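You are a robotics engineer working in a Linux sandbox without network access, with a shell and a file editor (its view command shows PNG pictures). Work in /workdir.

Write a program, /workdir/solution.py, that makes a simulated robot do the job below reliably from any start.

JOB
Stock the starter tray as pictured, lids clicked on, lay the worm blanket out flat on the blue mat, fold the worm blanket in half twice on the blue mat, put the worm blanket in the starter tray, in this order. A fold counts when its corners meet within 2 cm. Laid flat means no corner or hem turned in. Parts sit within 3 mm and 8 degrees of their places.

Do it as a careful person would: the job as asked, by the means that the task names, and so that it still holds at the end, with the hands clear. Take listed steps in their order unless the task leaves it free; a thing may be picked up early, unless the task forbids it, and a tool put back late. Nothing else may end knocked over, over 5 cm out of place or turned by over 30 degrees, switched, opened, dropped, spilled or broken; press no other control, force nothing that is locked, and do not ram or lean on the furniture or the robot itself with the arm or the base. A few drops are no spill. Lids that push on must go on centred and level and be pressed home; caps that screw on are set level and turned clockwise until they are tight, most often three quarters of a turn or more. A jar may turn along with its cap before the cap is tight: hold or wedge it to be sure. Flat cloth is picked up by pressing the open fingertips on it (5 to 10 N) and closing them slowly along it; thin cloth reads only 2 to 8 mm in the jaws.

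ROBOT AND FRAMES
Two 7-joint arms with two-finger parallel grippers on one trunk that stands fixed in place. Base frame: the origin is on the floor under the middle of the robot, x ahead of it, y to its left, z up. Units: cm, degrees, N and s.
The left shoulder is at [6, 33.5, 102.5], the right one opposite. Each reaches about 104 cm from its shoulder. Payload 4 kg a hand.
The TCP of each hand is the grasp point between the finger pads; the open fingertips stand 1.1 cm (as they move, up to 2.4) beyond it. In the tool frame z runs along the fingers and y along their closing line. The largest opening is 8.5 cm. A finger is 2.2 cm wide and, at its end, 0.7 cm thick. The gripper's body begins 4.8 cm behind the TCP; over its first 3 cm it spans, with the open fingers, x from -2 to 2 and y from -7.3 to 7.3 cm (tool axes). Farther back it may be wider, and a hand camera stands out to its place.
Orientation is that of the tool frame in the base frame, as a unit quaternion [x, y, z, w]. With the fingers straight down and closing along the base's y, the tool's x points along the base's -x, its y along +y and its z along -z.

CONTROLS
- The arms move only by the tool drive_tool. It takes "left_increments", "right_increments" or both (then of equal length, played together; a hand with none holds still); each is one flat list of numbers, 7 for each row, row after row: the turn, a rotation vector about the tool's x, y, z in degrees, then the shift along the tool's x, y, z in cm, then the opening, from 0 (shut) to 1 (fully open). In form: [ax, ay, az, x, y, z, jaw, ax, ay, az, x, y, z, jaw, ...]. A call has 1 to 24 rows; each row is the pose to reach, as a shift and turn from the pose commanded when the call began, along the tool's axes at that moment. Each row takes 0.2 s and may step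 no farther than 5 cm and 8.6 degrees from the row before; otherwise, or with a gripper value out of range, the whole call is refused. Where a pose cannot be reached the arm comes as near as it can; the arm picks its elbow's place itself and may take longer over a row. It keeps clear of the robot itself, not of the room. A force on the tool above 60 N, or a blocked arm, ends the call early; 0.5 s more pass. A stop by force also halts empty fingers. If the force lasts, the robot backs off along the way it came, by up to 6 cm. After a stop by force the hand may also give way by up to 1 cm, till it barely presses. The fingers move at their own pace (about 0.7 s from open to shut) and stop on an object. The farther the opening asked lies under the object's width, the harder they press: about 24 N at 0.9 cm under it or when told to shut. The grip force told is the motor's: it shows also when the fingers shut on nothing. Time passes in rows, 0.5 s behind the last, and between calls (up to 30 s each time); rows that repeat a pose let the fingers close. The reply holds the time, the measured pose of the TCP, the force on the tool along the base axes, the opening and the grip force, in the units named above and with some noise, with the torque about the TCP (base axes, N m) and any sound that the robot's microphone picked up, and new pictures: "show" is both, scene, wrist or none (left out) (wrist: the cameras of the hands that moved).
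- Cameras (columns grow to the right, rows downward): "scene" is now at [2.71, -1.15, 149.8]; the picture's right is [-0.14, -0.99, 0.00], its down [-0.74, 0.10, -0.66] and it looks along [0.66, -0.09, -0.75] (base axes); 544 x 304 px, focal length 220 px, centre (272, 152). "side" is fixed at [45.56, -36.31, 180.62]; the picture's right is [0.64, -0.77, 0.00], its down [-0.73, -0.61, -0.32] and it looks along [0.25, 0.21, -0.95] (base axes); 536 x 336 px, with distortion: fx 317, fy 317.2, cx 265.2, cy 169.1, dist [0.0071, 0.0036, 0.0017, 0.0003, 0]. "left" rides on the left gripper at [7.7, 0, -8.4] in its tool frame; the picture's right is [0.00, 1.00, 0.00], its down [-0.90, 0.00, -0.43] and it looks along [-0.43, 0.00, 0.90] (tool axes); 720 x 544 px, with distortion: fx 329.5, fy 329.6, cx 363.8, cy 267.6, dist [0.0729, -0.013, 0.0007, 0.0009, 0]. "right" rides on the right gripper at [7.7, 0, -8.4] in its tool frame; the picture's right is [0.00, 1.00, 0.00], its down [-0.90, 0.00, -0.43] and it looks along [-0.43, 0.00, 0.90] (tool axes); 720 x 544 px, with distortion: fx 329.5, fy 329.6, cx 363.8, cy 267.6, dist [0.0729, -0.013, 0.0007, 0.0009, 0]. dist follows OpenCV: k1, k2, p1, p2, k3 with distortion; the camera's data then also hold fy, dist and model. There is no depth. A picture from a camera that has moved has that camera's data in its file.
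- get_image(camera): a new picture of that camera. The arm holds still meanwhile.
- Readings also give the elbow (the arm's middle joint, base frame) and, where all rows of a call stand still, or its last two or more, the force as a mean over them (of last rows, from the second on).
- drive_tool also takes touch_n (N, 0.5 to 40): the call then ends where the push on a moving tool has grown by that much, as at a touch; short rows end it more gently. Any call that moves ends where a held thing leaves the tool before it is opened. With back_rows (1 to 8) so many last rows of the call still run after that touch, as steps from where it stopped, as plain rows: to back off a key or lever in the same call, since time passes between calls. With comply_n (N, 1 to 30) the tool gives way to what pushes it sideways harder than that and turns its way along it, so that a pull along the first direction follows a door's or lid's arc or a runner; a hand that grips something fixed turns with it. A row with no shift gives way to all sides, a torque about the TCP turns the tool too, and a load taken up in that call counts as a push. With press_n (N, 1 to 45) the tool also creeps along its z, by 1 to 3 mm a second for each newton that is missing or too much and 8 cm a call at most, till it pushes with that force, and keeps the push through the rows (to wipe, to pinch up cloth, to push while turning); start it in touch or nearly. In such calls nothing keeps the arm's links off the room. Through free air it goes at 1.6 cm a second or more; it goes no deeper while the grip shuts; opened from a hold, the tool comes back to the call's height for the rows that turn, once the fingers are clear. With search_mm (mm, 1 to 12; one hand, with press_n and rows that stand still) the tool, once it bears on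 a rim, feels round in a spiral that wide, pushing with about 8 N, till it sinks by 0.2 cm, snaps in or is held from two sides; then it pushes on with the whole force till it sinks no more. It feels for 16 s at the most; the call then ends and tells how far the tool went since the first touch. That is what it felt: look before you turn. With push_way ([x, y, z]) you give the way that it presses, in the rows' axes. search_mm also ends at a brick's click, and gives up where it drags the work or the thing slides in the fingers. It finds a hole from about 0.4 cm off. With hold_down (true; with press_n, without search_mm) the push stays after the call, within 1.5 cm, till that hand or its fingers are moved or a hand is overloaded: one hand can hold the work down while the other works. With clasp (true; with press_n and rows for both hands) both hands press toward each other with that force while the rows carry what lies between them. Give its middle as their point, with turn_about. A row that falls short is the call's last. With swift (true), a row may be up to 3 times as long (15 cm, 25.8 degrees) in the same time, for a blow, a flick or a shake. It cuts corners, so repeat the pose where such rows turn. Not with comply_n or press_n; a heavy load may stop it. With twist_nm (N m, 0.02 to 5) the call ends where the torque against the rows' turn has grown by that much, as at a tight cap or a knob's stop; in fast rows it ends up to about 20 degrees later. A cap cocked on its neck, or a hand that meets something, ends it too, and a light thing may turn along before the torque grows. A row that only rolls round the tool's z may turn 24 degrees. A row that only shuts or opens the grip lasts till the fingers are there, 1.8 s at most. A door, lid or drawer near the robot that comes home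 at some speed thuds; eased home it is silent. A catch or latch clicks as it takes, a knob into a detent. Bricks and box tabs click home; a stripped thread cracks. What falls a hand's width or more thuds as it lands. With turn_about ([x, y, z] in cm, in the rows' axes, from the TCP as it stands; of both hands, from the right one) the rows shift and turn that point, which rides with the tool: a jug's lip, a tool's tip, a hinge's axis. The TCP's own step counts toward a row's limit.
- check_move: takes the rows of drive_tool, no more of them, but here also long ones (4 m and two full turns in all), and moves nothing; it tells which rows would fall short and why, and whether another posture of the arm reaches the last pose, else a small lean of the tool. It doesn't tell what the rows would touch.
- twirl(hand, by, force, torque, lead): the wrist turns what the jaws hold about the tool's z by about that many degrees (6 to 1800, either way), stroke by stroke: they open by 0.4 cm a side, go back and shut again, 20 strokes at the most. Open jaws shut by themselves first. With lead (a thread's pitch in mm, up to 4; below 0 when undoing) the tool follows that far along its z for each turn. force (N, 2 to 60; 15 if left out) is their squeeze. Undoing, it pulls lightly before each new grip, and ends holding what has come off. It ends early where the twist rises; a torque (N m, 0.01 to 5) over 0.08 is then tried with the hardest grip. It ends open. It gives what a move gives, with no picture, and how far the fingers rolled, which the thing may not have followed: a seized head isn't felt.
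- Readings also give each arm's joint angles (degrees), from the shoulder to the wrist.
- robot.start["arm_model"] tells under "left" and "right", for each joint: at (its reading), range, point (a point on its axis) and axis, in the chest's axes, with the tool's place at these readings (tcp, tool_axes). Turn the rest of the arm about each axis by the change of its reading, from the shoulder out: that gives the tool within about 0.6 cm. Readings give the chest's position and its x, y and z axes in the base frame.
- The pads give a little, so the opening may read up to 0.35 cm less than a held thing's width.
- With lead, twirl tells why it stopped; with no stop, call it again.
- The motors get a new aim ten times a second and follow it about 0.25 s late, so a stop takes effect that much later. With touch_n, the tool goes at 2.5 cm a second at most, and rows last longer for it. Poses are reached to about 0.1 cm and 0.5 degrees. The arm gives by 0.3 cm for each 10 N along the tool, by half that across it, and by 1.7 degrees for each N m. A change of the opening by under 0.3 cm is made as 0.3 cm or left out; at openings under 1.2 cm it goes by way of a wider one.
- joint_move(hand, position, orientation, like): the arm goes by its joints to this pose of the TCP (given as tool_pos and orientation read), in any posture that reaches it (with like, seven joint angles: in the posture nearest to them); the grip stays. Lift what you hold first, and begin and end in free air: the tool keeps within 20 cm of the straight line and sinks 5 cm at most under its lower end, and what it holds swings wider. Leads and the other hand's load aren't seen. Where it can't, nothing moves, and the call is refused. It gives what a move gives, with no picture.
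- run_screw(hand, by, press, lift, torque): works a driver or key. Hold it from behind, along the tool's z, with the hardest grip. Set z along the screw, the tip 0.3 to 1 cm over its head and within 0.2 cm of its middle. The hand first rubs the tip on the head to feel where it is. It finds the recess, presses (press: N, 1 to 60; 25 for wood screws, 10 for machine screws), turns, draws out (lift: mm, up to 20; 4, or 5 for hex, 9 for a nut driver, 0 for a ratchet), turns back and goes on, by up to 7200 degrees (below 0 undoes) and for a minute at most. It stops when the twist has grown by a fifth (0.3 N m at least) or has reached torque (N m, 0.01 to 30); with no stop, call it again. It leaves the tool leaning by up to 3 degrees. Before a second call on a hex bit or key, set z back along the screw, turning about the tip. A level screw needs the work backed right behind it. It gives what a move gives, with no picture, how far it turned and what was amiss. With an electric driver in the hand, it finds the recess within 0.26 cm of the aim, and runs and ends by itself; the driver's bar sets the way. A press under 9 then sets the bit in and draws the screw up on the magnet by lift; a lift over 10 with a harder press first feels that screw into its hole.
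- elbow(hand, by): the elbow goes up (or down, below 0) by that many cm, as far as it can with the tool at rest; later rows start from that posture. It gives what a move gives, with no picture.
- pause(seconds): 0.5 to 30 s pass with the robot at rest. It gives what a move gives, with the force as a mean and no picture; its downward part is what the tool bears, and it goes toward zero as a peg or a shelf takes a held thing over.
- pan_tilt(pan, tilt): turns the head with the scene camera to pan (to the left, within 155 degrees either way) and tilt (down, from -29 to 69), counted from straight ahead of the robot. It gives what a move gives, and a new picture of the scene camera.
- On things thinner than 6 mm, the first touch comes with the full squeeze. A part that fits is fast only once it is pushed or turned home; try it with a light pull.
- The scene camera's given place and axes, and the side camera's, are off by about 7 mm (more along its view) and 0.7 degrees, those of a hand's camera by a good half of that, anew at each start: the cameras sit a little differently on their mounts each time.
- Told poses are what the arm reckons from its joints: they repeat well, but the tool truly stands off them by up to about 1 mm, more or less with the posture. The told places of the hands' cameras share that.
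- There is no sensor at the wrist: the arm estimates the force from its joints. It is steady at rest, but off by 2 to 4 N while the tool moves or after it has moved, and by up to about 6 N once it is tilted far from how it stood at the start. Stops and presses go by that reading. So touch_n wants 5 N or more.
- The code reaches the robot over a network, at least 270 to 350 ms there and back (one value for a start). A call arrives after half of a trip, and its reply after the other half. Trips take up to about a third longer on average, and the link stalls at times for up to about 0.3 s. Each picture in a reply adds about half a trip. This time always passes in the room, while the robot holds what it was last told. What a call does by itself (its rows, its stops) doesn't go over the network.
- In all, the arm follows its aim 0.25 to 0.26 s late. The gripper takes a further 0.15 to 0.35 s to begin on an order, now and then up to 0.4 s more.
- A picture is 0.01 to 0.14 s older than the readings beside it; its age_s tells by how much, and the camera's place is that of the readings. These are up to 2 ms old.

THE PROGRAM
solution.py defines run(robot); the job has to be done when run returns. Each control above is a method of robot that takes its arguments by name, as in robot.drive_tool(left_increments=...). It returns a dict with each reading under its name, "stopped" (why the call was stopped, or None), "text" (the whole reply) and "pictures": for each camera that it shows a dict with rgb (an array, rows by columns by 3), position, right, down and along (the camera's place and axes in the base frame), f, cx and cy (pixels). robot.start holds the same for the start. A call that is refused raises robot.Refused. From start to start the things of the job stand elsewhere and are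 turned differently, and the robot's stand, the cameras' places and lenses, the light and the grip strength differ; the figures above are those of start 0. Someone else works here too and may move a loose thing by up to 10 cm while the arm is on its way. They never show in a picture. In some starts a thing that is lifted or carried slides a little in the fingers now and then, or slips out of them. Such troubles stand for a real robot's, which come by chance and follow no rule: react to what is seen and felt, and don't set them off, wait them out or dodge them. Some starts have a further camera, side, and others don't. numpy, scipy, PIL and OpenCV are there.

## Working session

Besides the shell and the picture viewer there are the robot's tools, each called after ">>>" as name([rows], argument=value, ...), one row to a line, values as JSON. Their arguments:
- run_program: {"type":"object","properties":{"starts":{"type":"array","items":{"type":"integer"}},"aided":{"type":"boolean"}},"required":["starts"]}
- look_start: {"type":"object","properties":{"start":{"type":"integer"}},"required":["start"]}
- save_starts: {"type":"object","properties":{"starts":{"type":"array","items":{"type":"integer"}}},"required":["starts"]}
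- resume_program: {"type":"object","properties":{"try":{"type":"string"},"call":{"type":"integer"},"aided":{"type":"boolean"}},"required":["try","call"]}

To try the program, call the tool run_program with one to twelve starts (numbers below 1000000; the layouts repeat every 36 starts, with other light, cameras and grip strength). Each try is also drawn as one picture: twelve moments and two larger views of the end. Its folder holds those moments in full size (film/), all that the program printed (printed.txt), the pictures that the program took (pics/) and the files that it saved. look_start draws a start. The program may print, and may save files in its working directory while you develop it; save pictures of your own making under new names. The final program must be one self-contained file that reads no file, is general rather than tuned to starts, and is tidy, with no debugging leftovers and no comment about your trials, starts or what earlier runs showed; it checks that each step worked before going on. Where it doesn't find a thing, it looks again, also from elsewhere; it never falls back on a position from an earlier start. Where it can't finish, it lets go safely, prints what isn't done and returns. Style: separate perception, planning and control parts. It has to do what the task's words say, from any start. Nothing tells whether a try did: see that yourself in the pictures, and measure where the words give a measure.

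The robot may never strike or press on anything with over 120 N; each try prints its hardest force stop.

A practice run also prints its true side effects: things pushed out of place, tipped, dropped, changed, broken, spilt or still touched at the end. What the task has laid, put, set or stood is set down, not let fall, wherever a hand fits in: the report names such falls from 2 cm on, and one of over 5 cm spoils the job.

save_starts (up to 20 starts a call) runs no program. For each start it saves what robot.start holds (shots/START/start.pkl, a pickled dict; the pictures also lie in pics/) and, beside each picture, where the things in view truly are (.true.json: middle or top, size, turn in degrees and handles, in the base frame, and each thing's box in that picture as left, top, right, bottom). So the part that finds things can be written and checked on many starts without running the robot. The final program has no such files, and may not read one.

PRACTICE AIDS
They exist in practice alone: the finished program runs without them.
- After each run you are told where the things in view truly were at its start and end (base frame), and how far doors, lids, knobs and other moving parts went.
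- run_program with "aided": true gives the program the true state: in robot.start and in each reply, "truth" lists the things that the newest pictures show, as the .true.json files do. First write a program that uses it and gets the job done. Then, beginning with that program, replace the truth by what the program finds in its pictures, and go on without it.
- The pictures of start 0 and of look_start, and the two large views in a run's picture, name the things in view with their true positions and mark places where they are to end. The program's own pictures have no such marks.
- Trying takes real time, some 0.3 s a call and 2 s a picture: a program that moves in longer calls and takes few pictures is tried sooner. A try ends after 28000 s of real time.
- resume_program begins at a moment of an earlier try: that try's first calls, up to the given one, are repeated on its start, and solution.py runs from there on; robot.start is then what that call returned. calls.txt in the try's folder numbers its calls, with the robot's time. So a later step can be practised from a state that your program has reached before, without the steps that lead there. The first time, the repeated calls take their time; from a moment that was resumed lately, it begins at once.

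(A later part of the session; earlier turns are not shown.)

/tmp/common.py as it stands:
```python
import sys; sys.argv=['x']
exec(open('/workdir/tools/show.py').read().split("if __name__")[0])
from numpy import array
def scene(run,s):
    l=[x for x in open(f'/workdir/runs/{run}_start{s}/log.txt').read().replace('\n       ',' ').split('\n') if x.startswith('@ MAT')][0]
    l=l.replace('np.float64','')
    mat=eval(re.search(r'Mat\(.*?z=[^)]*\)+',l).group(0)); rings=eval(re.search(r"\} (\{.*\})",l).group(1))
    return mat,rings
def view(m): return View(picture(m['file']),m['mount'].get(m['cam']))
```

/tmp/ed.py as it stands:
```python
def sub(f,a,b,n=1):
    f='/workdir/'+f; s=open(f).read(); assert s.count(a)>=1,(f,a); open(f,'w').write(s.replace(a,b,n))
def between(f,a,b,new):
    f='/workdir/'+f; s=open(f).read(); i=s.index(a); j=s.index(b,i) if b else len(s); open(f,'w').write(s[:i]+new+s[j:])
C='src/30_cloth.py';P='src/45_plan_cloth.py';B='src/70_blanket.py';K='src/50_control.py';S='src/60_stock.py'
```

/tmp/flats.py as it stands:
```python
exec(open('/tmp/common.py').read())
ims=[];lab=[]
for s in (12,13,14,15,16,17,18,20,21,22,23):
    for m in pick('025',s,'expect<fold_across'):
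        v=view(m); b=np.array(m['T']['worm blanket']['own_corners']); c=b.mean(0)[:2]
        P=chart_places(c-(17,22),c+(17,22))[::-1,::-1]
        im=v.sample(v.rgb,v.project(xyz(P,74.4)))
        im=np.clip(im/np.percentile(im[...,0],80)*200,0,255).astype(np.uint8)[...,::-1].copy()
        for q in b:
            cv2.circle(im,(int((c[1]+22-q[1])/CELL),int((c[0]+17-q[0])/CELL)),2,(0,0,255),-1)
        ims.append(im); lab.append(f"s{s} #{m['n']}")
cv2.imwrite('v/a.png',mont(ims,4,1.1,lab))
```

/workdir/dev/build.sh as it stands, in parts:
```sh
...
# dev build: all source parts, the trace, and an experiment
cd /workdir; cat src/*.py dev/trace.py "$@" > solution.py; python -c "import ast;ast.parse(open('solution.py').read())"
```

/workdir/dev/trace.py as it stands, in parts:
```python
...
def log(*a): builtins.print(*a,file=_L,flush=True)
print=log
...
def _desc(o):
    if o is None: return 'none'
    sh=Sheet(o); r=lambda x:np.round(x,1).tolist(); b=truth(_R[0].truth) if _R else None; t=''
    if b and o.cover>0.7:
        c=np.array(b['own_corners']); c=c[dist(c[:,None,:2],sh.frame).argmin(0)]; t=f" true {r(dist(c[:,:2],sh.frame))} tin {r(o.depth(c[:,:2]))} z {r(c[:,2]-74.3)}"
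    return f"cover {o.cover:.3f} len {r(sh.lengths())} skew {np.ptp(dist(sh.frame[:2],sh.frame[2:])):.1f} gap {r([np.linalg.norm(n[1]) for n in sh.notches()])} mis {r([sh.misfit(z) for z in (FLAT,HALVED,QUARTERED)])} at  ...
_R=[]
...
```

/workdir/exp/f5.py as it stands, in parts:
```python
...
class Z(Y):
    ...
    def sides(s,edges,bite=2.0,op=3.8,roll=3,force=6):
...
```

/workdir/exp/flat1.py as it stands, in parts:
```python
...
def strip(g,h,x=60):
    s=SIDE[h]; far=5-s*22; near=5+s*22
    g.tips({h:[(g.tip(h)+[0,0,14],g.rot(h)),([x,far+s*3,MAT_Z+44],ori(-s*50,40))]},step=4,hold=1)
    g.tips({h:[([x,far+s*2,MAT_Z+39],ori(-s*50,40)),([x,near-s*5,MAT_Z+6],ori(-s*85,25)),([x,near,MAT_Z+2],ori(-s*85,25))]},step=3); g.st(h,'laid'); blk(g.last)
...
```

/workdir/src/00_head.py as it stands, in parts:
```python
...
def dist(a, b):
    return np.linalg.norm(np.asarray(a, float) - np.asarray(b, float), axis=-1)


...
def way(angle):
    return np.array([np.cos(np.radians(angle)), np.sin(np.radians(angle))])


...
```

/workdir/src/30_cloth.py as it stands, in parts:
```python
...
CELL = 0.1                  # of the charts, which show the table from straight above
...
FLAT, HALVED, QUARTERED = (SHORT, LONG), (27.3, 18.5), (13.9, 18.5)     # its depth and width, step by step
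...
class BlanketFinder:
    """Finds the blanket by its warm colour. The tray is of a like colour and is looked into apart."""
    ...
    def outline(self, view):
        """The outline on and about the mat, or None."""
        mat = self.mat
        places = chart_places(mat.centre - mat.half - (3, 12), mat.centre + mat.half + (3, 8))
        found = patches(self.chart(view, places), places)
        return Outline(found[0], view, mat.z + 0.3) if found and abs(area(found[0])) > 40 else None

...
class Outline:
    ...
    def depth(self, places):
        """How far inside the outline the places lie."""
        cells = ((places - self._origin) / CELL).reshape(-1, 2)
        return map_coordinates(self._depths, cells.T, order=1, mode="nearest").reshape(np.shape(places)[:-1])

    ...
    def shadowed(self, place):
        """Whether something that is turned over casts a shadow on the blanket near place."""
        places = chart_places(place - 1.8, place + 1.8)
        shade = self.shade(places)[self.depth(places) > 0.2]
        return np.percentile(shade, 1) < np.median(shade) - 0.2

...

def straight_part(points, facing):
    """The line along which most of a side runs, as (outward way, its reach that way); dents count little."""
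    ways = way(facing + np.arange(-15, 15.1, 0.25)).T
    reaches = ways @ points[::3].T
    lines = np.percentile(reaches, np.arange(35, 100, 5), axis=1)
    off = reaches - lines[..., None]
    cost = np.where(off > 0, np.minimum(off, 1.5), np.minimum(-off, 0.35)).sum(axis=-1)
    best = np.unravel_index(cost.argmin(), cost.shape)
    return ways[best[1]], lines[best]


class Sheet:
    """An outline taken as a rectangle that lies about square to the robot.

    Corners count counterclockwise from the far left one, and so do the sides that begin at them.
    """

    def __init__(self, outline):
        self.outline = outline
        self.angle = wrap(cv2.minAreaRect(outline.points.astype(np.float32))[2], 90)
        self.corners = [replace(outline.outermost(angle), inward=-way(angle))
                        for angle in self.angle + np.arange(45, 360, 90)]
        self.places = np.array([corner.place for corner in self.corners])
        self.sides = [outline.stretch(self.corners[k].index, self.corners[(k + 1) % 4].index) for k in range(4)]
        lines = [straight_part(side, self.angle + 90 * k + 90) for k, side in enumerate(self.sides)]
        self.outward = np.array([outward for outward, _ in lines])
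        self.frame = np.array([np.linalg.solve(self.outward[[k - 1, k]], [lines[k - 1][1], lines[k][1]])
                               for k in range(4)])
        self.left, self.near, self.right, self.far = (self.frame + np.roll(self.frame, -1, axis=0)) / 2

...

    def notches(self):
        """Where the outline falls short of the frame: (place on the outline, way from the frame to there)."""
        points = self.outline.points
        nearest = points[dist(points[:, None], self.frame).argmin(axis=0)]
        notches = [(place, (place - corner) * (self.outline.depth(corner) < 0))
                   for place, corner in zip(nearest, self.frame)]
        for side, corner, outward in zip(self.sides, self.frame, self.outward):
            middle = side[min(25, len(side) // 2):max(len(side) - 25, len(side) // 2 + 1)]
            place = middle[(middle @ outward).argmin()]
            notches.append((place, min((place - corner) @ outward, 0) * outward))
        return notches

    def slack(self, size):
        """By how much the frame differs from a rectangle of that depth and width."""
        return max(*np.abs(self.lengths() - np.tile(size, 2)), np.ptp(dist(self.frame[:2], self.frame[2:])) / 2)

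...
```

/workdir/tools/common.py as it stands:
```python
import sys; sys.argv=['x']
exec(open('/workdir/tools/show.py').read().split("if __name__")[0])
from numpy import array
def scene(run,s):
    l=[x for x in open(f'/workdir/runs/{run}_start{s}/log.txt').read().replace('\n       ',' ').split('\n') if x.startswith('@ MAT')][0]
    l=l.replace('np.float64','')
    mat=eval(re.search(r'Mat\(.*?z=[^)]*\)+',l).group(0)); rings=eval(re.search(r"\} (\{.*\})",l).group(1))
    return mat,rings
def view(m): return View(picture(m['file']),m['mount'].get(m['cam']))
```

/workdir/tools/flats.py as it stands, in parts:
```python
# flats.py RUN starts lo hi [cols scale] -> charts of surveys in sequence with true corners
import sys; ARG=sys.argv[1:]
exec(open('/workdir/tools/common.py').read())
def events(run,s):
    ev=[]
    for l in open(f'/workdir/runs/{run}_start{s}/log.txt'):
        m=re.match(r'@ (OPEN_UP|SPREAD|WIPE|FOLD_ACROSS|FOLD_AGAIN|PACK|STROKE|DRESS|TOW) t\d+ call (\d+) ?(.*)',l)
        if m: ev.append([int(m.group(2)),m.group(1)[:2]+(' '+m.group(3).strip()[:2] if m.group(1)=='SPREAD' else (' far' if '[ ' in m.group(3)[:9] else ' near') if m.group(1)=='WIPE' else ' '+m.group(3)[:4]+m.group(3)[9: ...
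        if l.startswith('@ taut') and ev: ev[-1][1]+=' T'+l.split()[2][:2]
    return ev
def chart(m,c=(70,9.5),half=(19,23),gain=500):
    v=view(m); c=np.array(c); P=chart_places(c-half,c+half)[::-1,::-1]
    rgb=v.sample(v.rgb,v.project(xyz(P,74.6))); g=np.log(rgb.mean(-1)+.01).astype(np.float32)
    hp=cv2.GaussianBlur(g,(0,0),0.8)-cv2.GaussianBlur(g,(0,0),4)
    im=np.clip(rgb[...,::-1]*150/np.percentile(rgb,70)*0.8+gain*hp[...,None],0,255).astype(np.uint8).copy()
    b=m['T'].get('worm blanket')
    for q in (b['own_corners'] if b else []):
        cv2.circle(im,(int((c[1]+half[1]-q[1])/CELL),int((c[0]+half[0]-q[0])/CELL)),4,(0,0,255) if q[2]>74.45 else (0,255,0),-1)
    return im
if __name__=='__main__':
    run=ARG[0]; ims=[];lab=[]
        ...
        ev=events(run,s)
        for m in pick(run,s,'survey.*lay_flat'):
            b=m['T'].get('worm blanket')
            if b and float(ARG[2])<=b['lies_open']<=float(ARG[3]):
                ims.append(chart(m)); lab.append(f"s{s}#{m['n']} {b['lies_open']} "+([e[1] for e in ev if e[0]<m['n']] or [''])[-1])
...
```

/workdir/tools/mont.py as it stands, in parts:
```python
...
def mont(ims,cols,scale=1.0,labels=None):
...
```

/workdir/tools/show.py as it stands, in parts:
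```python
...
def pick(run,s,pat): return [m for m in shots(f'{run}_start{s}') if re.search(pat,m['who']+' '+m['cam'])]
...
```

View /workdir/v/a.png

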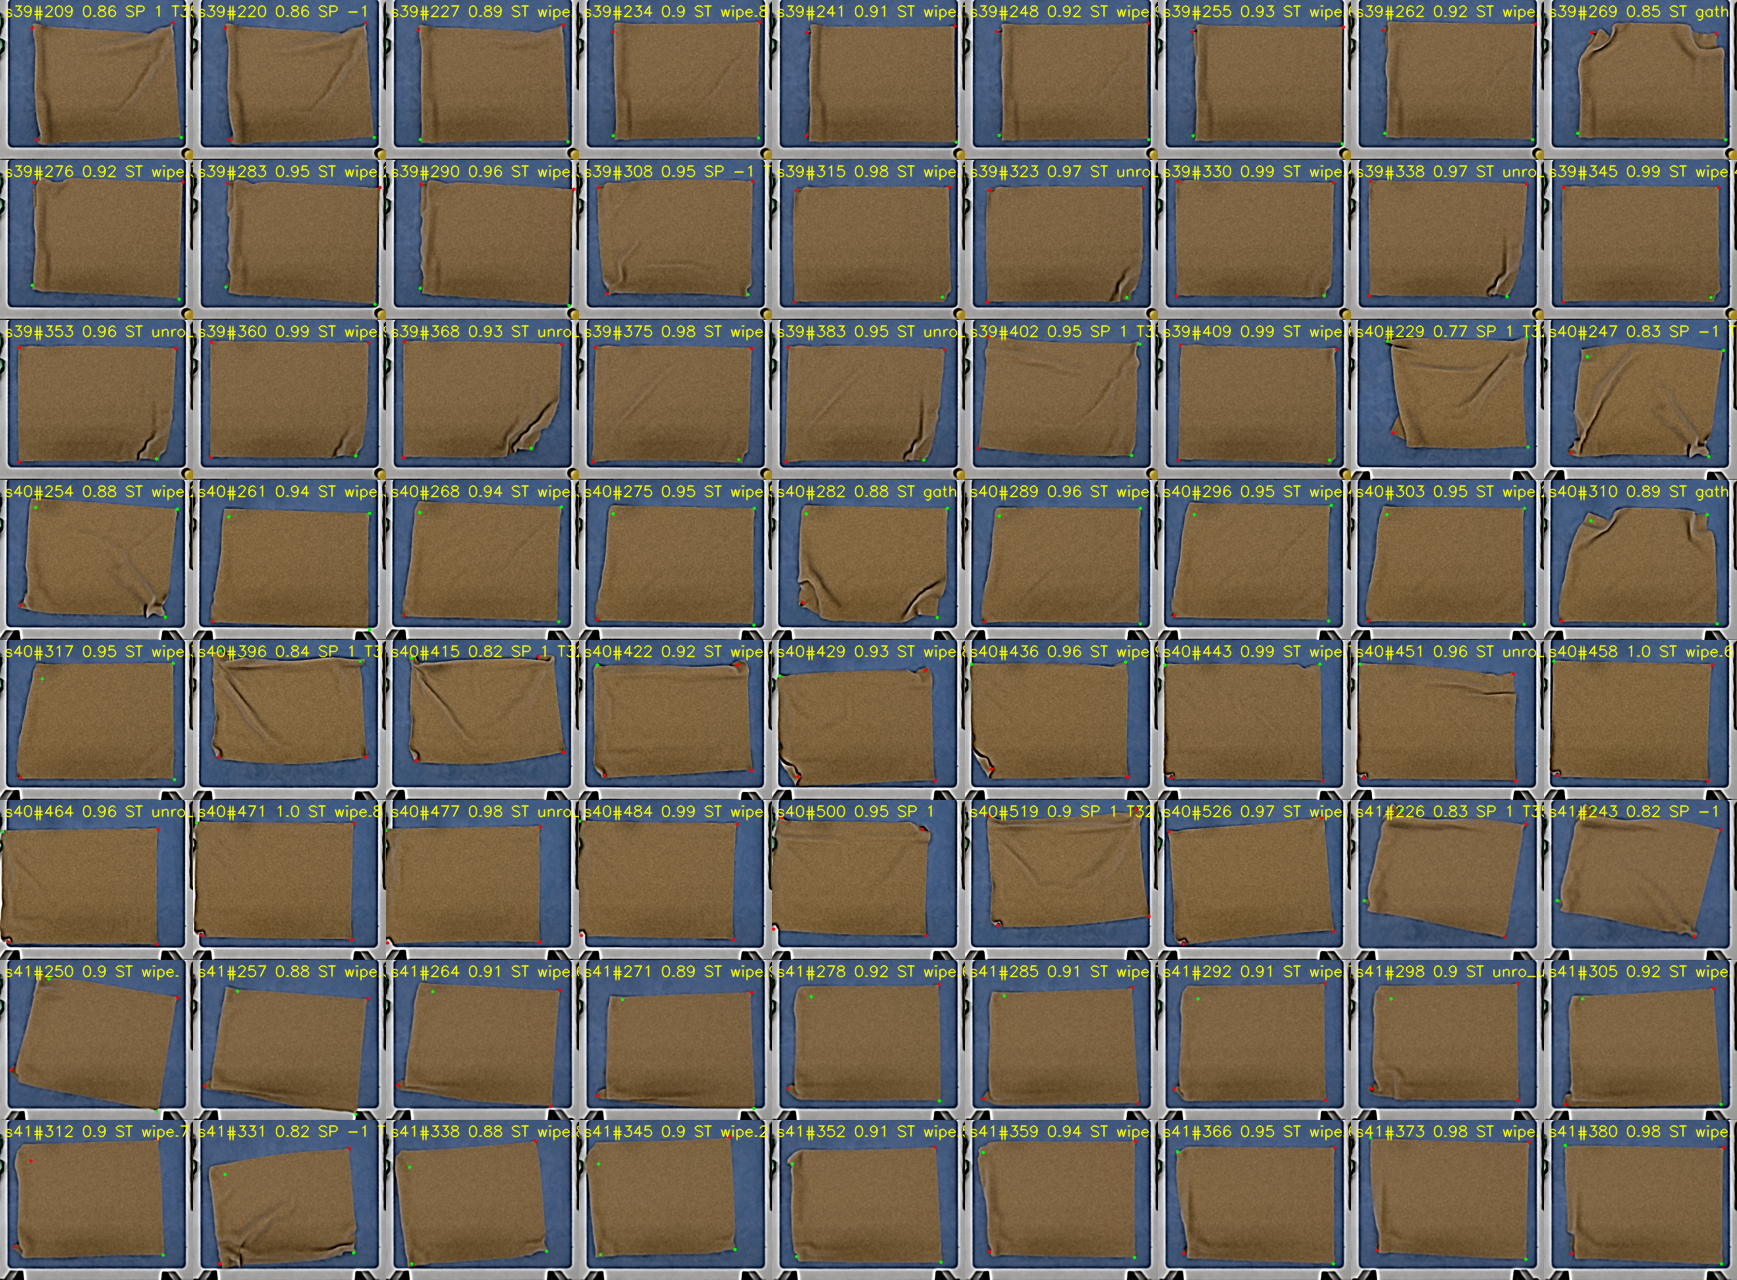

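```bash
cd /workdir; cat > tools/offs.py <<'E'
# true corner offsets relative to the top corner, after fold 1 / fold 2 / pack
import sys,re,numpy as np
np.set_printoptions(precision=1,suppress=True,linewidth=200,sign='+',floatmode='fixed')
run=sys.argv[1]
for s in sys.argv[2].split(','):
    ev=None; out=[]; order=None; last=None; held=[]
    for l in open(f'/workdir/runs/{run}_start{s}/log.txt'):
        if l.startswith('@ STROKE') and 'dres' in l: ev='dress'
        if l.startswith('@ held'): held+=re.findall(r'([lr])\[[^]]*7[45]\.\d?\s*\] w([\d.]+)',l)
        if l.startswith('@ breadth'): held.append(('b',l.split()[2]))
        if l.startswith('@ laid') and order is not None: ev='laid'
        if l.startswith('@ FOLD_ACROSS') and last is not None:
            c=last; m=c.mean(0); order=[int(np.argmax((c-m)[:,:2]@d)) for d in((1,1),(1,-1),(-1,-1),(-1,1))]; held=[]
            print(s,'flat',seen)
        if l.startswith('@ OPEN_UP'): order=None; ev=None
        if l.startswith('TRUE survey') and '[[' in l:
            last=np.array(eval(re.search(r'\[\[.*?\]\]',l).group(0))); op=float(re.search(r'open ([\d.]+)',l).group(1))
        if l.startswith('@ SEEN'):
            seen=re.sub(r' true.*','',l[7:].strip())
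            if ev and order is not None:
                c=last[order]   # FL FR NR NL
                if op>0.4: d=f"far {c[1]-c[0]} near {c[2]-c[3]}"; e=max(np.linalg.norm((c[1]-c[0])[:2]),np.linalg.norm((c[2]-c[3])[:2]))
                else:
                    d=' '.join(f'{n}{q[:2]-c[:,:2].mean(0)}z{q[2]-74.3:.1f}' for n,q in zip(('FL','FR','NR','NL'),c)); e=np.linalg.norm(c[:,None,:2]-c[:,:2],axis=-1).max()
                print('   ',ev,op,'%.1f'%e,d,'|',''.join(a+b+' ' for a,b in held),re.search(r'len \[.*?\]',seen).group(0) if 'len' in seen else '', re.search(r'mis \[.*?\]',seen).group(0) if 'mis' in seen else ''); held=[]
            ev=None
E
python tools/offs.py 030 36,37,38,39,40,41,42,43,44,45,46 | cut -c1-230
```

```text
36 flat t961 cover 1.000 len [27.0, 37.2, 27.2, 37.3] skew 0.6 gap [0.2, 0.1, 0.1, 0.0, 0.1, 0.1, 0.1, 0.1] mis [0.4, 18.8, 18.8] at [68.8, 8.3] -0
    laid 0.51 0.2 far [+0.2 -0.1 -0.8] near [-0.1 -0.1 -0.1] | l0.2 r0.2  len [27.4, 18.6, 27.6, 18.7] mis [18.6, 0.4, 13.7]
    laid 0.25 1.7 FL[+0.3 -0.4]z0.8 FR[-0.6 +0.6]z0.6 NR[+0.8 -0.4]z0.0 NL[-0.6 +0.2]z0.1 | l0.31 b25.7 l0.31 r0.2  len [14.2, 18.5, 13.4, 18.8] mis [18.7, 13.9, 1.0]
    dress 0.26 1.8 FL[+0.9 +0.0]z0.6 FR[-0.8 +0.5]z0.3 NR[+0.6 -0.6]z0.0 NL[-0.8 -0.1]z0.0 |  len [13.7, 18.4, 13.8, 18.9] mis [18.8, 13.6, 0.6]
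    laid 0.26 1.6 FL[+0.7 -0.8]z0.8 FR[-0.4 +0.1]z0.6 NR[-0.0 +0.6]z0.4 NL[-0.1 +0.2]z0.2 | l0.28 r0.31  len [15.8, 20.4, 15.9, 17.8] mis [19.4, 11.5, 3.2]
37 flat t800 cover 0.987 len [26.7, 37.1, 27.1, 37.1] skew 0.9 gap [0.2, 0.5, 0.1, 0.3, 0.2, 0.2, 0.2, 0.1] mis [0.6, 18.6, 18.6] at [69.0, 11.3] 3
    laid 0.51 1.1 far [+1.0 -0.4 -0.4] near [-0.5 +0.2 -1.5] | l0.24 r0.24  len [28.1, 18.7, 27.7, 18.4] mis [18.8, 0.8, 14.2]
    dress 0.5 1.2 far [+0.3 -0.3 -0.2] near [-1.2 -0.2 -1.4] |  len [27.5, 18.6, 27.7, 18.7] mis [18.6, 0.8, 13.8]
    laid 0.26 1.9 FL[-0.4 -0.4]z1.0 FR[+1.0 +0.2]z0.9 NR[+0.3 +0.2]z0.1 NL[-0.9 +0.1]z0.0 | l0.24 b25.5 l0.24 r0.2  len [14.6, 18.5, 14.3, 18.6] mis [18.7, 13.0, 1.5]
    dress 0.26 2.8 FL[+0.2 -0.3]z0.7 FR[+1.4 +0.3]z0.5 NR[-0.1 +0.1]z0.0 NL[-1.4 -0.0]z0.0 |  len [14.7, 18.7, 13.9, 18.6] mis [18.6, 13.4, 1.1]
    laid 0.27 3.1 FL[-0.9 +0.4]z2.0 FR[+1.4 +0.3]z1.5 NR[+1.1 -0.1]z0.9 NL[-1.6 -0.5]z0.2 | l0.37 r0.51  len [16.4, 18.3, 16.0, 18.7] mis [18.9, 11.3, 2.5]
    dress 0.27 2.7 FL[-1.2 -0.0]z1.8 FR[+1.3 -0.0]z1.6 NR[+1.2 +0.1]z0.9 NL[-1.4 -0.0]z0.2 |  len [14.9, 18.4, 14.9, 18.3] mis [18.9, 12.4, 1.2]
    dress 0.27 3.5 FL[-0.2 +0.0]z1.1 FR[+1.5 -0.4]z0.7 NR[+0.5 +0.1]z0.2 NL[-1.9 +0.3]z0.2 |  len [17.0, 18.7, 14.9, 18.3] mis [18.9, 12.4, 3.1]
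    dress 0.28 4.6 FL[+0.5 -0.1]z1.2 FR[+2.0 -0.4]z0.9 NR[+0.0 +0.1]z0.2 NL[-2.5 +0.3]z0.2 |  len [18.6, 18.9, 16.4, 18.1] mis [19.1, 10.9, 4.7]
38 flat t889 cover 0.991 len [26.8, 37.8, 27.4, 36.7] skew 0.9 gap [0.7, 0.5, 0.7, 0.7, 0.5, 0.2, 0.1, 0.7] mis [0.7, 19.3, 19.3] at [69.3, 9.8] 0
    laid 0.52 3.4 far [+1.5 -0.1 +0.2] near [+1.7 +2.9 -1.3] | l0.24 r0.36  len [29.3, 19.7, 27.8, 18.3] mis [18.9, 2.1, 15.4]
    dress 0.5 1.8 far [+1.5 -0.1 +0.4] near [+1.6 +0.8 -1.1] |  len [28.9, 18.9, 27.8, 17.6] mis [19.6, 1.6, 15.0]
    dress 0.5 0.3 far [-0.2 +0.1 -0.4] near [-0.2 -0.2 -1.2] |  len [27.5, 18.6, 27.6, 18.8] mis [18.6, 0.3, 13.7]
    dress 0.5 2.3 far [+0.8 +0.3 +0.2] near [-2.2 -0.6 -1.1] | l0.24 b28.0  len [27.1, 18.5, 27.7, 18.6] mis [18.7, 0.5, 13.8]
    dress 0.5 2.3 far [+0.3 +0.3 -0.2] near [-2.2 -0.6 -1.1] |  len [27.1, 18.4, 27.6, 18.6] mis [18.8, 0.5, 13.7]
    dress 0.5 1.8 far [+0.3 +0.3 -0.2] near [-1.7 -0.5 -1.2] |  len [27.3, 18.5, 27.6, 18.6] mis [18.7, 0.6, 13.7]
    laid 0.26 2.5 FL[-0.7 -0.2]z1.0 FR[-0.3 +0.9]z1.1 NR[+1.7 -0.7]z1.0 NL[-0.6 +0.1]z0.0 | l0.27 b24.7 l0.24 r0.27  len [15.4, 18.4, 13.9, 19.0] mis [18.8, 13.4, 1.8]
    dress 0.26 3.0 FL[+1.2 -0.1]z0.9 FR[-0.1 +0.8]z0.6 NR[+0.7 -0.5]z0.5 NL[-1.8 -0.2]z0.0 |  len [14.0, 18.5, 14.1, 19.0] mis [18.7, 13.3, 1.0]
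    laid 0.26 1.4 FL[+0.1 -0.1]z1.9 FR[+0.5 +0.4]z1.4 NR[+0.1 +0.0]z0.6 NL[-0.7 -0.4]z0.2 | l0.48 r0.51  len [16.9, 18.7, 16.6, 19.0] mis [18.5, 10.7, 3.2]
    dress 0.26 1.7 FL[-0.1 -0.6]z2.3 FR[+0.3 -0.1]z2.2 NR[+0.1 -0.4]z1.6 NL[-0.4 +1.1]z0.2 |  len [13.7, 18.3, 14.7, 19.0] mis [18.9, 13.6, 0.8]
39 flat t979 cover 0.994 len [26.9, 37.4, 27.3, 36.9] skew 0.9 gap [0.2, 0.0, 1.1, 0.0, 0.1, 0.1, 0.5, 0.1] mis [1.2, 18.9, 18.9] at [68.9, 8.7] -1
    laid 0.51 2.6 far [+1.8 -0.5 -0.7] near [+2.6 -0.2 -0.3] | l0.29 r0.4  len [28.6, 18.6, 27.5, 18.6] mis [18.6, 1.6, 14.7]
    dress 0.51 2.6 far [+1.7 -0.5 -0.7] near [+2.4 -0.9 -0.4] |  len [28.4, 18.5, 27.4, 18.4] mis [18.8, 1.1, 14.5]
    dress 0.5 2.1 far [+0.5 -0.4 -0.5] near [+1.7 -1.2 -0.6] |  len [27.8, 18.4, 27.4, 18.7] mis [18.8, 0.5, 13.9]
    laid 0.27 2.3 FL[-0.0 -0.8]z1.3 FR[+0.7 -0.6]z1.1 NR[+0.4 +0.3]z0.0 NL[-1.0 +1.1]z0.0 | l0.32 b24.4 l0.32 r0.23  len [14.6, 19.2, 13.6, 19.9] mis [18.0, 13.7, 1.8]
    dress 0.26 2.3 FL[+0.2 -0.1]z1.2 FR[+0.7 -0.8]z0.6 NR[+0.3 +0.3]z0.0 NL[-1.1 +0.6]z0.0 |  len [14.5, 19.1, 13.6, 19.5] mis [18.1, 13.7, 1.0]
    laid 0.24 6.9 FL[-1.3 +2.6]z2.1 FR[+2.3 -3.3]z0.7 NR[+1.0 -1.2]z0.2 NL[-1.9 +1.9]z0.2 | l0.2 r0.36  len [18.5, 19.7, 17.7, 17.6] mis [19.6, 9.6, 6.5]
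40 flat t1242 cover 0.980 len [26.9, 37.3, 26.4, 37.0] skew 0.9 gap [0.0, 0.6, 0.0, 0.1, 0.2, 0.5, 0.2, 0.2] mis [0.8, 18.8, 18.8] at [69.7, 10.4] 6
    laid 0.49 1.5 far [+0.2 -0.8 -1.6] near [-0.4 +1.4 -1.6] | l0.23 r0.19  len [27.2, 18.5, 27.3, 18.4] mis [18.8, 0.5, 13.4]
    dress 0.49 2.2 far [+1.1 -1.9 -0.7] near [+0.3 +1.1 -1.8] |  len [27.9, 18.4, 27.5, 18.4] mis [18.8, 1.1, 14.0]
    dress 0.48 1.6 far [-0.1 -1.6 +0.0] near [-0.9 +0.2 -1.9] |  len [27.1, 18.3, 27.3, 18.7] mis [18.9, 1.3, 13.4]
    dress 0.51 4.4 far [+1.7 -4.1 -0.1] near [-1.4 +2.0 -2.6] |  len [28.2, 18.9, 27.4, 19.9] mis [18.3, 1.9, 14.3]
    dress 0.5 5.5 far [+2.6 -4.9 +0.0] near [+1.2 -3.1 -1.7] |  len [30.3, 21.7, 27.9, 15.5] mis [21.7, 3.2, 16.4]
    dress 0.53 4.5 far [-0.2 -4.5 +0.0] near [-1.0 -3.5 -1.5] |  len [27.4, 20.7, 27.3, 19.4] mis [17.8, 2.2, 13.5]
    dress 0.52 4.7 far [+1.0 -4.6 -0.1] near [+0.1 -1.4 -1.3] |  len [28.2, 19.2, 27.2, 20.0] mis [18.0, 1.5, 14.3]
    dress 0.51 2.4 far [-0.1 -2.4 +0.0] near [-0.8 -1.3 -1.5] |  len [27.4, 19.5, 27.2, 18.9] mis [18.3, 1.1, 13.5]
41 flat t959 cover 0.998 len [27.3, 37.3, 27.4, 37.3] skew 0.1 gap [1.1, 0.1, 0.2, 0.9, 0.5, 0.1, 1.0, 0.9] mis [1.2, 18.8, 18.8] at [68.6, 9.1] -0
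    laid 0.5 1.6 far [+0.8 -1.4 -0.5] near [-0.3 +0.7 -1.5] | l0.23 r0.23  len [27.1, 18.6, 27.6, 18.7] mis [18.6, 0.5, 13.7]
    dress 0.49 1.5 far [+0.8 -1.3 -0.4] near [-0.4 -0.9 -1.2] |  len [27.2, 18.6, 27.5, 18.2] mis [19.0, 0.6, 13.6]
    dress 0.5 1.6 far [+0.8 -1.3 -0.5] near [-0.6 -1.5 -0.9] |  len [27.2, 18.9, 27.5, 17.8] mis [19.4, 0.7, 13.6]
    dress 0.5 2.1 far [+0.8 -1.3 -0.5] near [-0.8 -1.9 -0.7] |  len [27.3, 19.0, 27.3, 17.7] mis [19.5, 0.8, 13.4]
    laid 0.26 3.4 FL[+0.2 -0.8]z0.8 FR[+0.8 -0.4]z0.5 NR[+0.9 -0.3]z0.3 NL[-1.9 +1.6]z0.0 | l0.23 b25.2 l0.23 r0.59  len [13.9, 17.8, 13.3, 20.9] mis [19.4, 14.0, 2.4]
    dress 0.25 3.6 FL[-1.1 +0.8]z0.7 FR[+0.7 +0.8]z0.2 NR[+1.5 -1.8]z0.1 NL[-1.2 +0.1]z0.0 |  len [14.2, 18.8, 13.5, 17.9] mis [19.3, 13.8, 1.2]
    laid 0.25 5.4 FL[+0.1 +2.7]z0.2 FR[+0.2 -2.3]z0.4 NR[-0.2 -2.7]z0.2 NL[-0.1 +2.3]z0.3 | l0.2 r0.43  len [15.4, 19.4, 16.4, 19.0] mis [18.2, 11.9, 3.3]
    dress 0.26 4.8 FL[+0.1 +1.5]z1.0 FR[+0.2 -2.0]z0.5 NR[-0.2 -2.2]z0.2 NL[-0.2 +2.6]z0.4 |  len [14.9, 17.9, 17.8, 21.7] mis [19.3, 12.4, 3.9]
    dress 0.26 4.8 FL[+0.2 +1.5]z1.0 FR[+0.2 -2.0]z0.5 NR[-0.2 -2.2]z0.2 NL[-0.2 +2.6]z0.4 |  len [14.8, 17.9, 17.9, 21.8] mis [19.3, 12.5, 4.0]
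    dress 0.26 4.8 FL[+0.2 +1.5]z1.0 FR[+0.3 -2.0]z0.5 NR[-0.2 -2.2]z0.2 NL[-0.2 +2.6]z0.4 |  len [18.4, 18.0, 14.6, 21.0] mis [19.2, 12.7, 4.5]
42 flat t544 cover 1.008 len [27.4, 37.3, 27.1, 37.6] skew 0.1 gap [0.0, 0.0, 0.3, 0.1, 0.1, 0.1, 0.1, 0.1] mis [0.4, 19.1, 19.1] at [69.7, 9.0] -0
    laid 0.5 1.1 far [+0.9 -0.6 -0.7] near [+0.6 -0.1 -0.9] | l0.22 r0.22  len [28.1, 18.7, 27.5, 18.7] mis [18.5, 0.8, 14.2]
    laid 0.25 1.3 FL[+0.1 -0.5]z1.3 FR[+0.6 +0.5]z0.7 NR[-0.1 +0.2]z0.0 NL[-0.5 -0.2]z0.0 | l0.29 b25.1 l0.29 r0.25  len [13.7, 18.4, 14.0, 18.9] mis [18.8, 13.6, 0.4]
    laid 0.27 0.9 FL[+0.1 -0.4]z1.9 FR[+0.2 +0.3]z0.5 NR[+0.1 +0.0]z0.2 NL[-0.6 +0.1]z0.2 | l0.47 r0.29  len [16.1, 18.8, 16.3, 18.4] mis [18.8, 11.2, 2.7]
    dress 0.27 1.9 FL[-0.4 -1.1]z1.7 FR[+0.5 -0.1]z1.0 NR[+0.2 +0.5]z0.2 NL[-0.5 +0.8]z0.2 |  len [15.9, 18.1, 14.8, 19.3] mis [19.1, 12.5, 2.5]
    dress 0.27 1.8 FL[-1.0 -0.7]z1.5 FR[+0.8 -0.2]z1.1 NR[+0.5 +0.3]z0.2 NL[-0.2 +0.5]z0.2 |  len [13.9, 18.3, 14.4, 18.9] mis [18.9, 13.4, 0.9]
    dress 0.27 1.5 FL[-0.5 -0.5]z1.4 FR[+0.8 -0.2]z0.8 NR[+0.1 +0.2]z0.2 NL[-0.6 +0.4]z0.2 |  len [14.1, 18.5, 14.5, 18.9] mis [18.7, 13.2, 1.0]
43 flat t1096 cover 0.999 len [27.1, 37.5, 27.3, 37.0] skew 0.7 gap [0.5, 0.0, 0.2, 0.1, 0.1, 0.1, 0.3, 0.1] mis [0.4, 19.0, 19.0] at [68.5, 8.9] -1
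    laid 0.52 2.8 far [-1.1 +2.6 +0.6] near [-2.2 -1.1 -0.2] | l0.16 r0.2  len [28.9, 18.6, 27.5, 19.2] mis [18.6, 1.6, 15.0]
    dress 0.51 2.2 far [-1.3 +0.5 +0.3] near [-1.6 -1.5 +0.0] |  len [28.7, 18.7, 27.7, 18.2] mis [19.0, 1.6, 14.8]
    dress 0.5 1.3 far [-0.3 +0.1 +0.0] near [-0.5 -1.2 -0.2] |  len [27.8, 19.0, 27.5, 18.1] mis [19.1, 1.1, 13.9]
    laid 0.26 1.7 FL[+0.5 -0.6]z0.6 FR[+0.5 +0.5]z0.8 NR[+0.2 -0.2]z0.0 NL[-1.0 +0.2]z0.0 | l0.24 b25.1 l0.24 r0.6  len [14.0, 19.2, 13.2, 18.4] mis [18.8, 14.1, 1.0]
    laid 0.26 1.6 FL[-0.2 -0.9]z1.0 FR[-0.1 -0.3]z1.0 NR[+0.4 +0.6]z0.3 NL[-0.0 +0.5]z0.2 | l0.55 r0.32  len [16.2, 19.5, 15.4, 18.2] mis [19.0, 11.9, 2.9]
44 flat t624 cover 1.006 len [27.3, 37.3, 27.3, 37.3] skew 0.0 gap [0.2, 0.1, 0.1, 0.0, 0.1, 0.1, 0.1, 0.1] mis [0.2, 18.8, 18.8] at [68.8, 9.1] -2
    laid 0.5 0.4 far [+0.2 +0.4 -0.9] near [+0.3 +0.0 -1.6] | l0.65 r0.19  len [27.7, 18.7, 27.7, 18.6] mis [18.6, 0.4, 13.8]
    laid 0.26 3.8 FL[+0.0 +0.2]z0.5 FR[-1.8 +1.6]z0.0 NR[+0.8 -1.2]z1.2 NL[+0.9 -0.5]z0.0 | l0.17 b24.9 l0.17 r0.19  len [14.3, 17.6, 13.8, 20.8] mis [19.6, 13.5, 2.4]
    dress 0.26 3.8 FL[+0.0 +0.2]z0.5 FR[-1.8 +1.6]z0.0 NR[+0.8 -1.2]z1.3 NL[+0.9 -0.5]z0.0 |  len [14.3, 17.6, 13.8, 20.8] mis [19.6, 13.5, 2.4]
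    dress 0.25 1.8 FL[+0.2 -0.0]z1.0 FR[-0.8 +0.7]z0.2 NR[+0.4 -0.7]z1.0 NL[+0.2 +0.1]z0.0 |  len [12.9, 18.5, 14.2, 18.9] mis [18.7, 14.4, 1.1]
    laid 0.26 1.9 FL[-0.7 +0.7]z1.0 FR[-0.5 +0.8]z0.2 NR[+0.5 -0.8]z1.5 NL[+0.7 -0.6]z0.2 | l0.36 r0.29  len [16.3, 17.9, 16.2, 19.8] mis [19.3, 11.1, 2.9]
    dress 0.27 2.2 FL[-1.1 +0.4]z1.2 FR[-0.5 +0.8]z0.3 NR[+0.8 -0.8]z1.4 NL[+0.8 -0.3]z0.2 |  len [15.4, 17.8, 15.5, 19.5] mis [19.4, 11.9, 1.9]
    dress 0.26 2.1 FL[-0.5 +0.4]z1.0 FR[-0.6 +0.8]z0.2 NR[+0.6 -0.9]z1.0 NL[+0.4 -0.3]z0.2 |  len [15.9, 18.0, 15.4, 19.5] mis [19.2, 11.9, 2.4]
    dress 0.26 2.1 FL[-0.5 +0.6]z1.1 FR[-0.6 +0.7]z0.2 NR[+0.7 -1.0]z0.9 NL[+0.4 -0.4]z0.2 |  len [16.0, 18.2, 15.4, 19.4] mis [19.0, 11.9, 2.6]
44 flat t1435 cover 1.009 len [27.3, 37.3, 27.5, 37.2] skew 0.2 gap [0.0, 0.1, 0.1, 0.0, 0.2, 0.1, 0.2, 0.1] mis [0.4, 18.8, 18.8] at [69.8, 9.6] 0
    laid 0.5 1.1 far [+1.0 -0.5 -0.7] near [+0.5 -0.1 -0.9] | l0.24 r0.24  len [27.9, 18.6, 27.6, 18.6] mis [18.6, 0.6, 14.0]
45 flat t468 cover 1.007 len [27.4, 37.1, 27.4, 37.2] skew 0.3 gap [0.0, 0.3, 0.1, 0.0, 0.1, 0.2, 0.1, 0.1] mis [0.2, 18.7, 18.7] at [69.6, 9.9] -1
    laid 0.5 0.4 far [-0.2 -0.1 -0.5] near [-0.4 -0.1 -0.1] | l0.24 r0.24  len [27.8, 18.7, 27.5, 18.7] mis [18.5, 0.5, 13.9]
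    dress 0.53 3.0 far [-0.4 -1.8 -0.3] near [-0.6 -2.9 +0.0] |  len [27.9, 20.0, 27.6, 18.9] mis [18.3, 1.5, 14.0]
    dress 0.51 1.7 far [+0.8 -1.5 -0.4] near [+0.5 -0.3 +0.0] |  len [27.8, 18.5, 27.6, 18.9] mis [18.7, 0.6, 13.9]
    laid 0.24 1.5 FL[-0.0 +0.6]z0.7 FR[+0.8 -0.3]z0.1 NR[+0.0 -0.1]z0.2 NL[-0.8 -0.3]z0.0 | l0.24 b24.9 l0.24 r0.2  len [13.5, 17.8, 13.8, 19.0] mis [19.4, 13.8, 1.1]
    laid 0.25 1.6 FL[-0.5 +0.6]z0.9 FR[+0.7 -0.2]z0.3 NR[+0.6 +0.1]z0.2 NL[-0.9 -0.5]z0.2 | l0.36 r0.48  len [15.0, 17.8, 15.6, 18.6] mis [19.4, 12.3, 2.2]
    dress 0.25 1.7 FL[-0.7 +0.5]z1.0 FR[+0.8 -0.2]z0.4 NR[+0.7 +0.2]z0.2 NL[-0.8 -0.4]z0.2 |  len [15.1, 17.8, 15.0, 18.6] mis [19.4, 12.3, 1.8]
45 flat t1130 cover 1.004 len [27.1, 37.5, 27.6, 36.9] skew 0.2 gap [0.0, 0.0, 0.2, 1.2, 0.1, 0.1, 0.3, 0.6] mis [1.0, 19.0, 19.0] at [68.8, 10.0] 1
    laid 0.51 1.0 far [-0.2 -1.0 +0.0] near [-0.2 -0.4 -0.8] | l0.24 r0.24  len [27.2, 18.8, 27.8, 18.7] mis [18.5, 0.5, 13.9]
    laid 0.26 1.7 FL[+0.1 +0.9]z0.9 FR[+0.3 +0.5]z1.1 NR[+0.3 -0.7]z0.1 NL[-0.6 -0.6]z0.0 | l0.28 b25.2 l0.28 r0.2  len [13.6, 17.7, 14.4, 20.4] mis [19.5, 13.7, 1.9]
    dress 0.28 3.4 FL[+0.2 +1.9]z0.5 FR[+0.5 +1.1]z0.8 NR[+0.1 -1.5]z0.0 NL[-0.8 -1.4]z0.0 |  len [13.7, 17.4, 16.6, 23.3] mis [19.8, 13.6, 4.8]
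45 flat t1632 cover 1.010 len [27.4, 37.3, 27.4, 37.3] skew 0.0 gap [0.1, 0.0, 0.0, 0.6, 0.1, 0.1, 0.1, 0.1] mis [0.5, 18.8, 18.8] at [68.9, 9.6] 1
    laid 0.51 1.3 far [-0.8 -1.0 -0.5] near [-0.3 -0.2 -1.0] | l0.24 r0.24  len [27.3, 18.8, 27.6, 18.7] mis [18.5, 0.3, 13.7]
46 flat t869 cover 1.002 len [27.2, 36.5, 27.4, 37.8] skew 1.0 gap [0.1, 0.2, 0.0, 0.5, 0.1, 0.1, 0.2, 0.1] mis [0.7, 19.3, 19.3] at [69.9, 9.9] 1
    laid 0.5 1.1 far [-0.5 -0.1 +0.0] near [-0.4 -1.0 -0.2] | l0.2 r0.31  len [27.9, 18.7, 27.6, 18.5] mis [18.7, 1.0, 14.0]
    laid 0.26 1.5 FL[-0.3 +0.0]z0.9 FR[+0.7 +0.0]z0.8 NR[+0.2 +0.5]z0.0 NL[-0.7 -0.5]z0.1 | l0.28 b24.8 l0.28 r0.2  len [15.2, 18.1, 13.8, 19.2] mis [19.1, 13.5, 1.4]
    dress 0.25 2.1 FL[+0.4 +0.1]z0.5 FR[+0.9 +0.0]z0.4 NR[-0.1 +0.5]z0.0 NL[-1.1 -0.6]z0.0 |  len [14.1, 18.4, 13.5, 19.0] mis [18.8, 13.8, 0.6]
    laid 0.26 1.5 FL[+0.2 +0.0]z0.9 FR[+0.5 +0.1]z0.8 NR[+0.1 +0.2]z0.2 NL[-0.9 -0.4]z0.2 | l0.39 r0.36  len [16.2, 18.5, 15.9, 18.6] mis [18.7, 11.4, 2.6]
    dress 0.26 1.4 FL[-0.7 +0.5]z1.1 FR[+0.6 +0.0]z1.0 NR[+0.6 +0.0]z0.2 NL[-0.4 -0.6]z0.2 |  len [14.2, 18.4, 15.9, 18.6] mis [18.8, 13.1, 2.0]
    dress 0.26 1.4 FL[-0.8 +0.5]z1.1 FR[+0.6 +0.0]z1.0 NR[+0.6 +0.0]z0.2 NL[-0.3 -0.6]z0.2 |  len [14.2, 18.5, 16.0, 18.6] mis [18.7, 13.1, 2.1]
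    dress 0.25 1.4 FL[-0.1 +0.4]z0.8 FR[+0.6 +0.0]z0.9 NR[+0.2 +0.1]z0.2 NL[-0.7 -0.6]z0.2 |  len [15.6, 18.5, 15.8, 18.5] mis [18.7, 11.7, 2.0]
```

```bash
cd /workdir; cat > /tmp/e1.py <<'E'
exec(open('/tmp/ed.py').read())
between(C,"def straight_part(points, facing):","class Sheet:",'''def stray(off):
    """The cost of points that lie by off outside a line; dents count little."""
    return np.where(off > 0, np.minimum(off, 1.5), np.minimum(-off, 0.35)).sum(axis=-1)


def straight_part(points, facing):
    """The line along which most of a side runs, as (outward way, its reach that way)."""
    ways = way(facing + np.arange(-15, 15.1, 0.25)).T
    reaches = ways @ points[::3].T
    lines = np.percentile(reaches, np.arange(35, 100, 5), axis=1)
    cost = stray(reaches - lines[..., None])
    best = np.unravel_index(cost.argmin(), cost.shape)
    return ways[best[1]], lines[best]


def meeting_points(lines):
    return np.array([np.linalg.solve(*map(np.array, zip(lines[k - 1], lines[k]))) for k in range(4)])


''')
between(C,"        lines = [straight_part(side","        self.left, self.near",'''        self.lines = [straight_part(side, self.angle + 90 * k + 90) for k, side in enumerate(self.sides)]
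        self.outward = np.array([outward for outward, _ in self.lines])
        self.frame = meeting_points(self.lines)
''')
between(C,"    def notches(self):","    def slack(self",'''    def whole_lines(self):
        """The sides of the whole flat blanket, set where they share most with the outline."""
        def pair(k, outward):
            span = FLAT[1 - k]
            reaches = self.outline.centre @ outward + span / 2 + np.arange(-6, 6, CELL)[:, None]
            cost = (stray(self.sides[k][::3] @ outward - reaches)
                    + stray(reaches - span - self.sides[k + 2][::3] @ outward))
            reach = reaches[cost.argmin(), 0]
            return cost.min(), (outward, reach), (-outward, span - reach)

        fits = [[pair(k, way(angle + 90 * k + 90)) for k in (0, 1)] for angle in self.angle + np.arange(-12, 12.1, 0.5)]
        across, ahead = min(fits, key=lambda fit: fit[0][0] + fit[1][0])
        return [across[1], ahead[1], across[2], ahead[2]]

    def notch(self, lines):
        """Where the outline falls short of these sides the most: (place on it, way from the sides to there)."""
        points, notches = self.outline.points, []
        for corner, side, (outward, reach) in zip(meeting_points(lines), self.sides, lines):
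            place = points[dist(points, corner).argmin()]
            notches.append((place, (place - corner) * (self.outline.depth(corner) < 0)))
            depths = np.maximum(reach - side @ outward, 1e-3)
            middle = int(np.average(np.arange(len(side)), weights=depths ** 4))
            notches.append((side[middle], -1.25 * depths[middle] * outward))
        return max(notches, key=lambda notch: np.linalg.norm(notch[1]))

''')
sub('dev/trace.py',"gap {r([np.linalg.norm(n[1]) for n in sh.notches()])}","gap {r([np.linalg.norm(sh.notch(l)[1]) for l in (sh.lines,sh.whole_lines())])}")
E
python /tmp/e1.py; cat > tools/notch.py <<'E'
import sys; ARG=sys.argv[1:]
exec(open('/workdir/tools/flats.py').read().split("if __name__")[0].replace("ARG=sys.argv[1:]",""))
run=ARG[0]; ims=[];lab=[]
for s in ARG[1].split(','):
    mat,rings=scene(run,s); F=BlanketFinder(mat,rings); ev=events(run,s)
    for m in pick(run,s,'survey.*lay_flat'):
        b=m['T'].get('worm blanket'); e=([e[1] for e in ev if e[0]<m['n']] or [''])[-1]
        if b and 0.84<=b['lies_open']<=0.975 and 'wipe' in e:
            o=F.outline(view(m)); sh=Sheet(o); t=time.time(); L=sh.whole_lines() if sh.slack(FLAT)>1 else sh.lines; p,d=sh.notch(L); t=time.time()-t
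            im=chart(m); px=lambda q:(int((9.5+23-q[1])/CELL),int((70+19-q[0])/CELL))
            cv2.polylines(im,[np.array([px(q) for q in meeting_points(L)],np.int32)],True,(255,255,255),1); cv2.arrowedLine(im,px(p),px(p+2*d),(0,255,255),3)
            ims.append(im); lab.append(f"s{s}#{m['n']} {b['lies_open']} {o.cover:.2f} {'o' if o.shadowed(p) else 'u'}")
k=int(ARG[2]); print(len(ims),t); cv2.imwrite('v/a.png',mont(ims[k::int(ARG[3])][:54],9,0.42,lab[k::int(ARG[3])][:54]))
E
python tools/notch.py 030 36,37,39,40,41,42,44,45,46,47 0 1
```

```text
66 0.001373291015625
```

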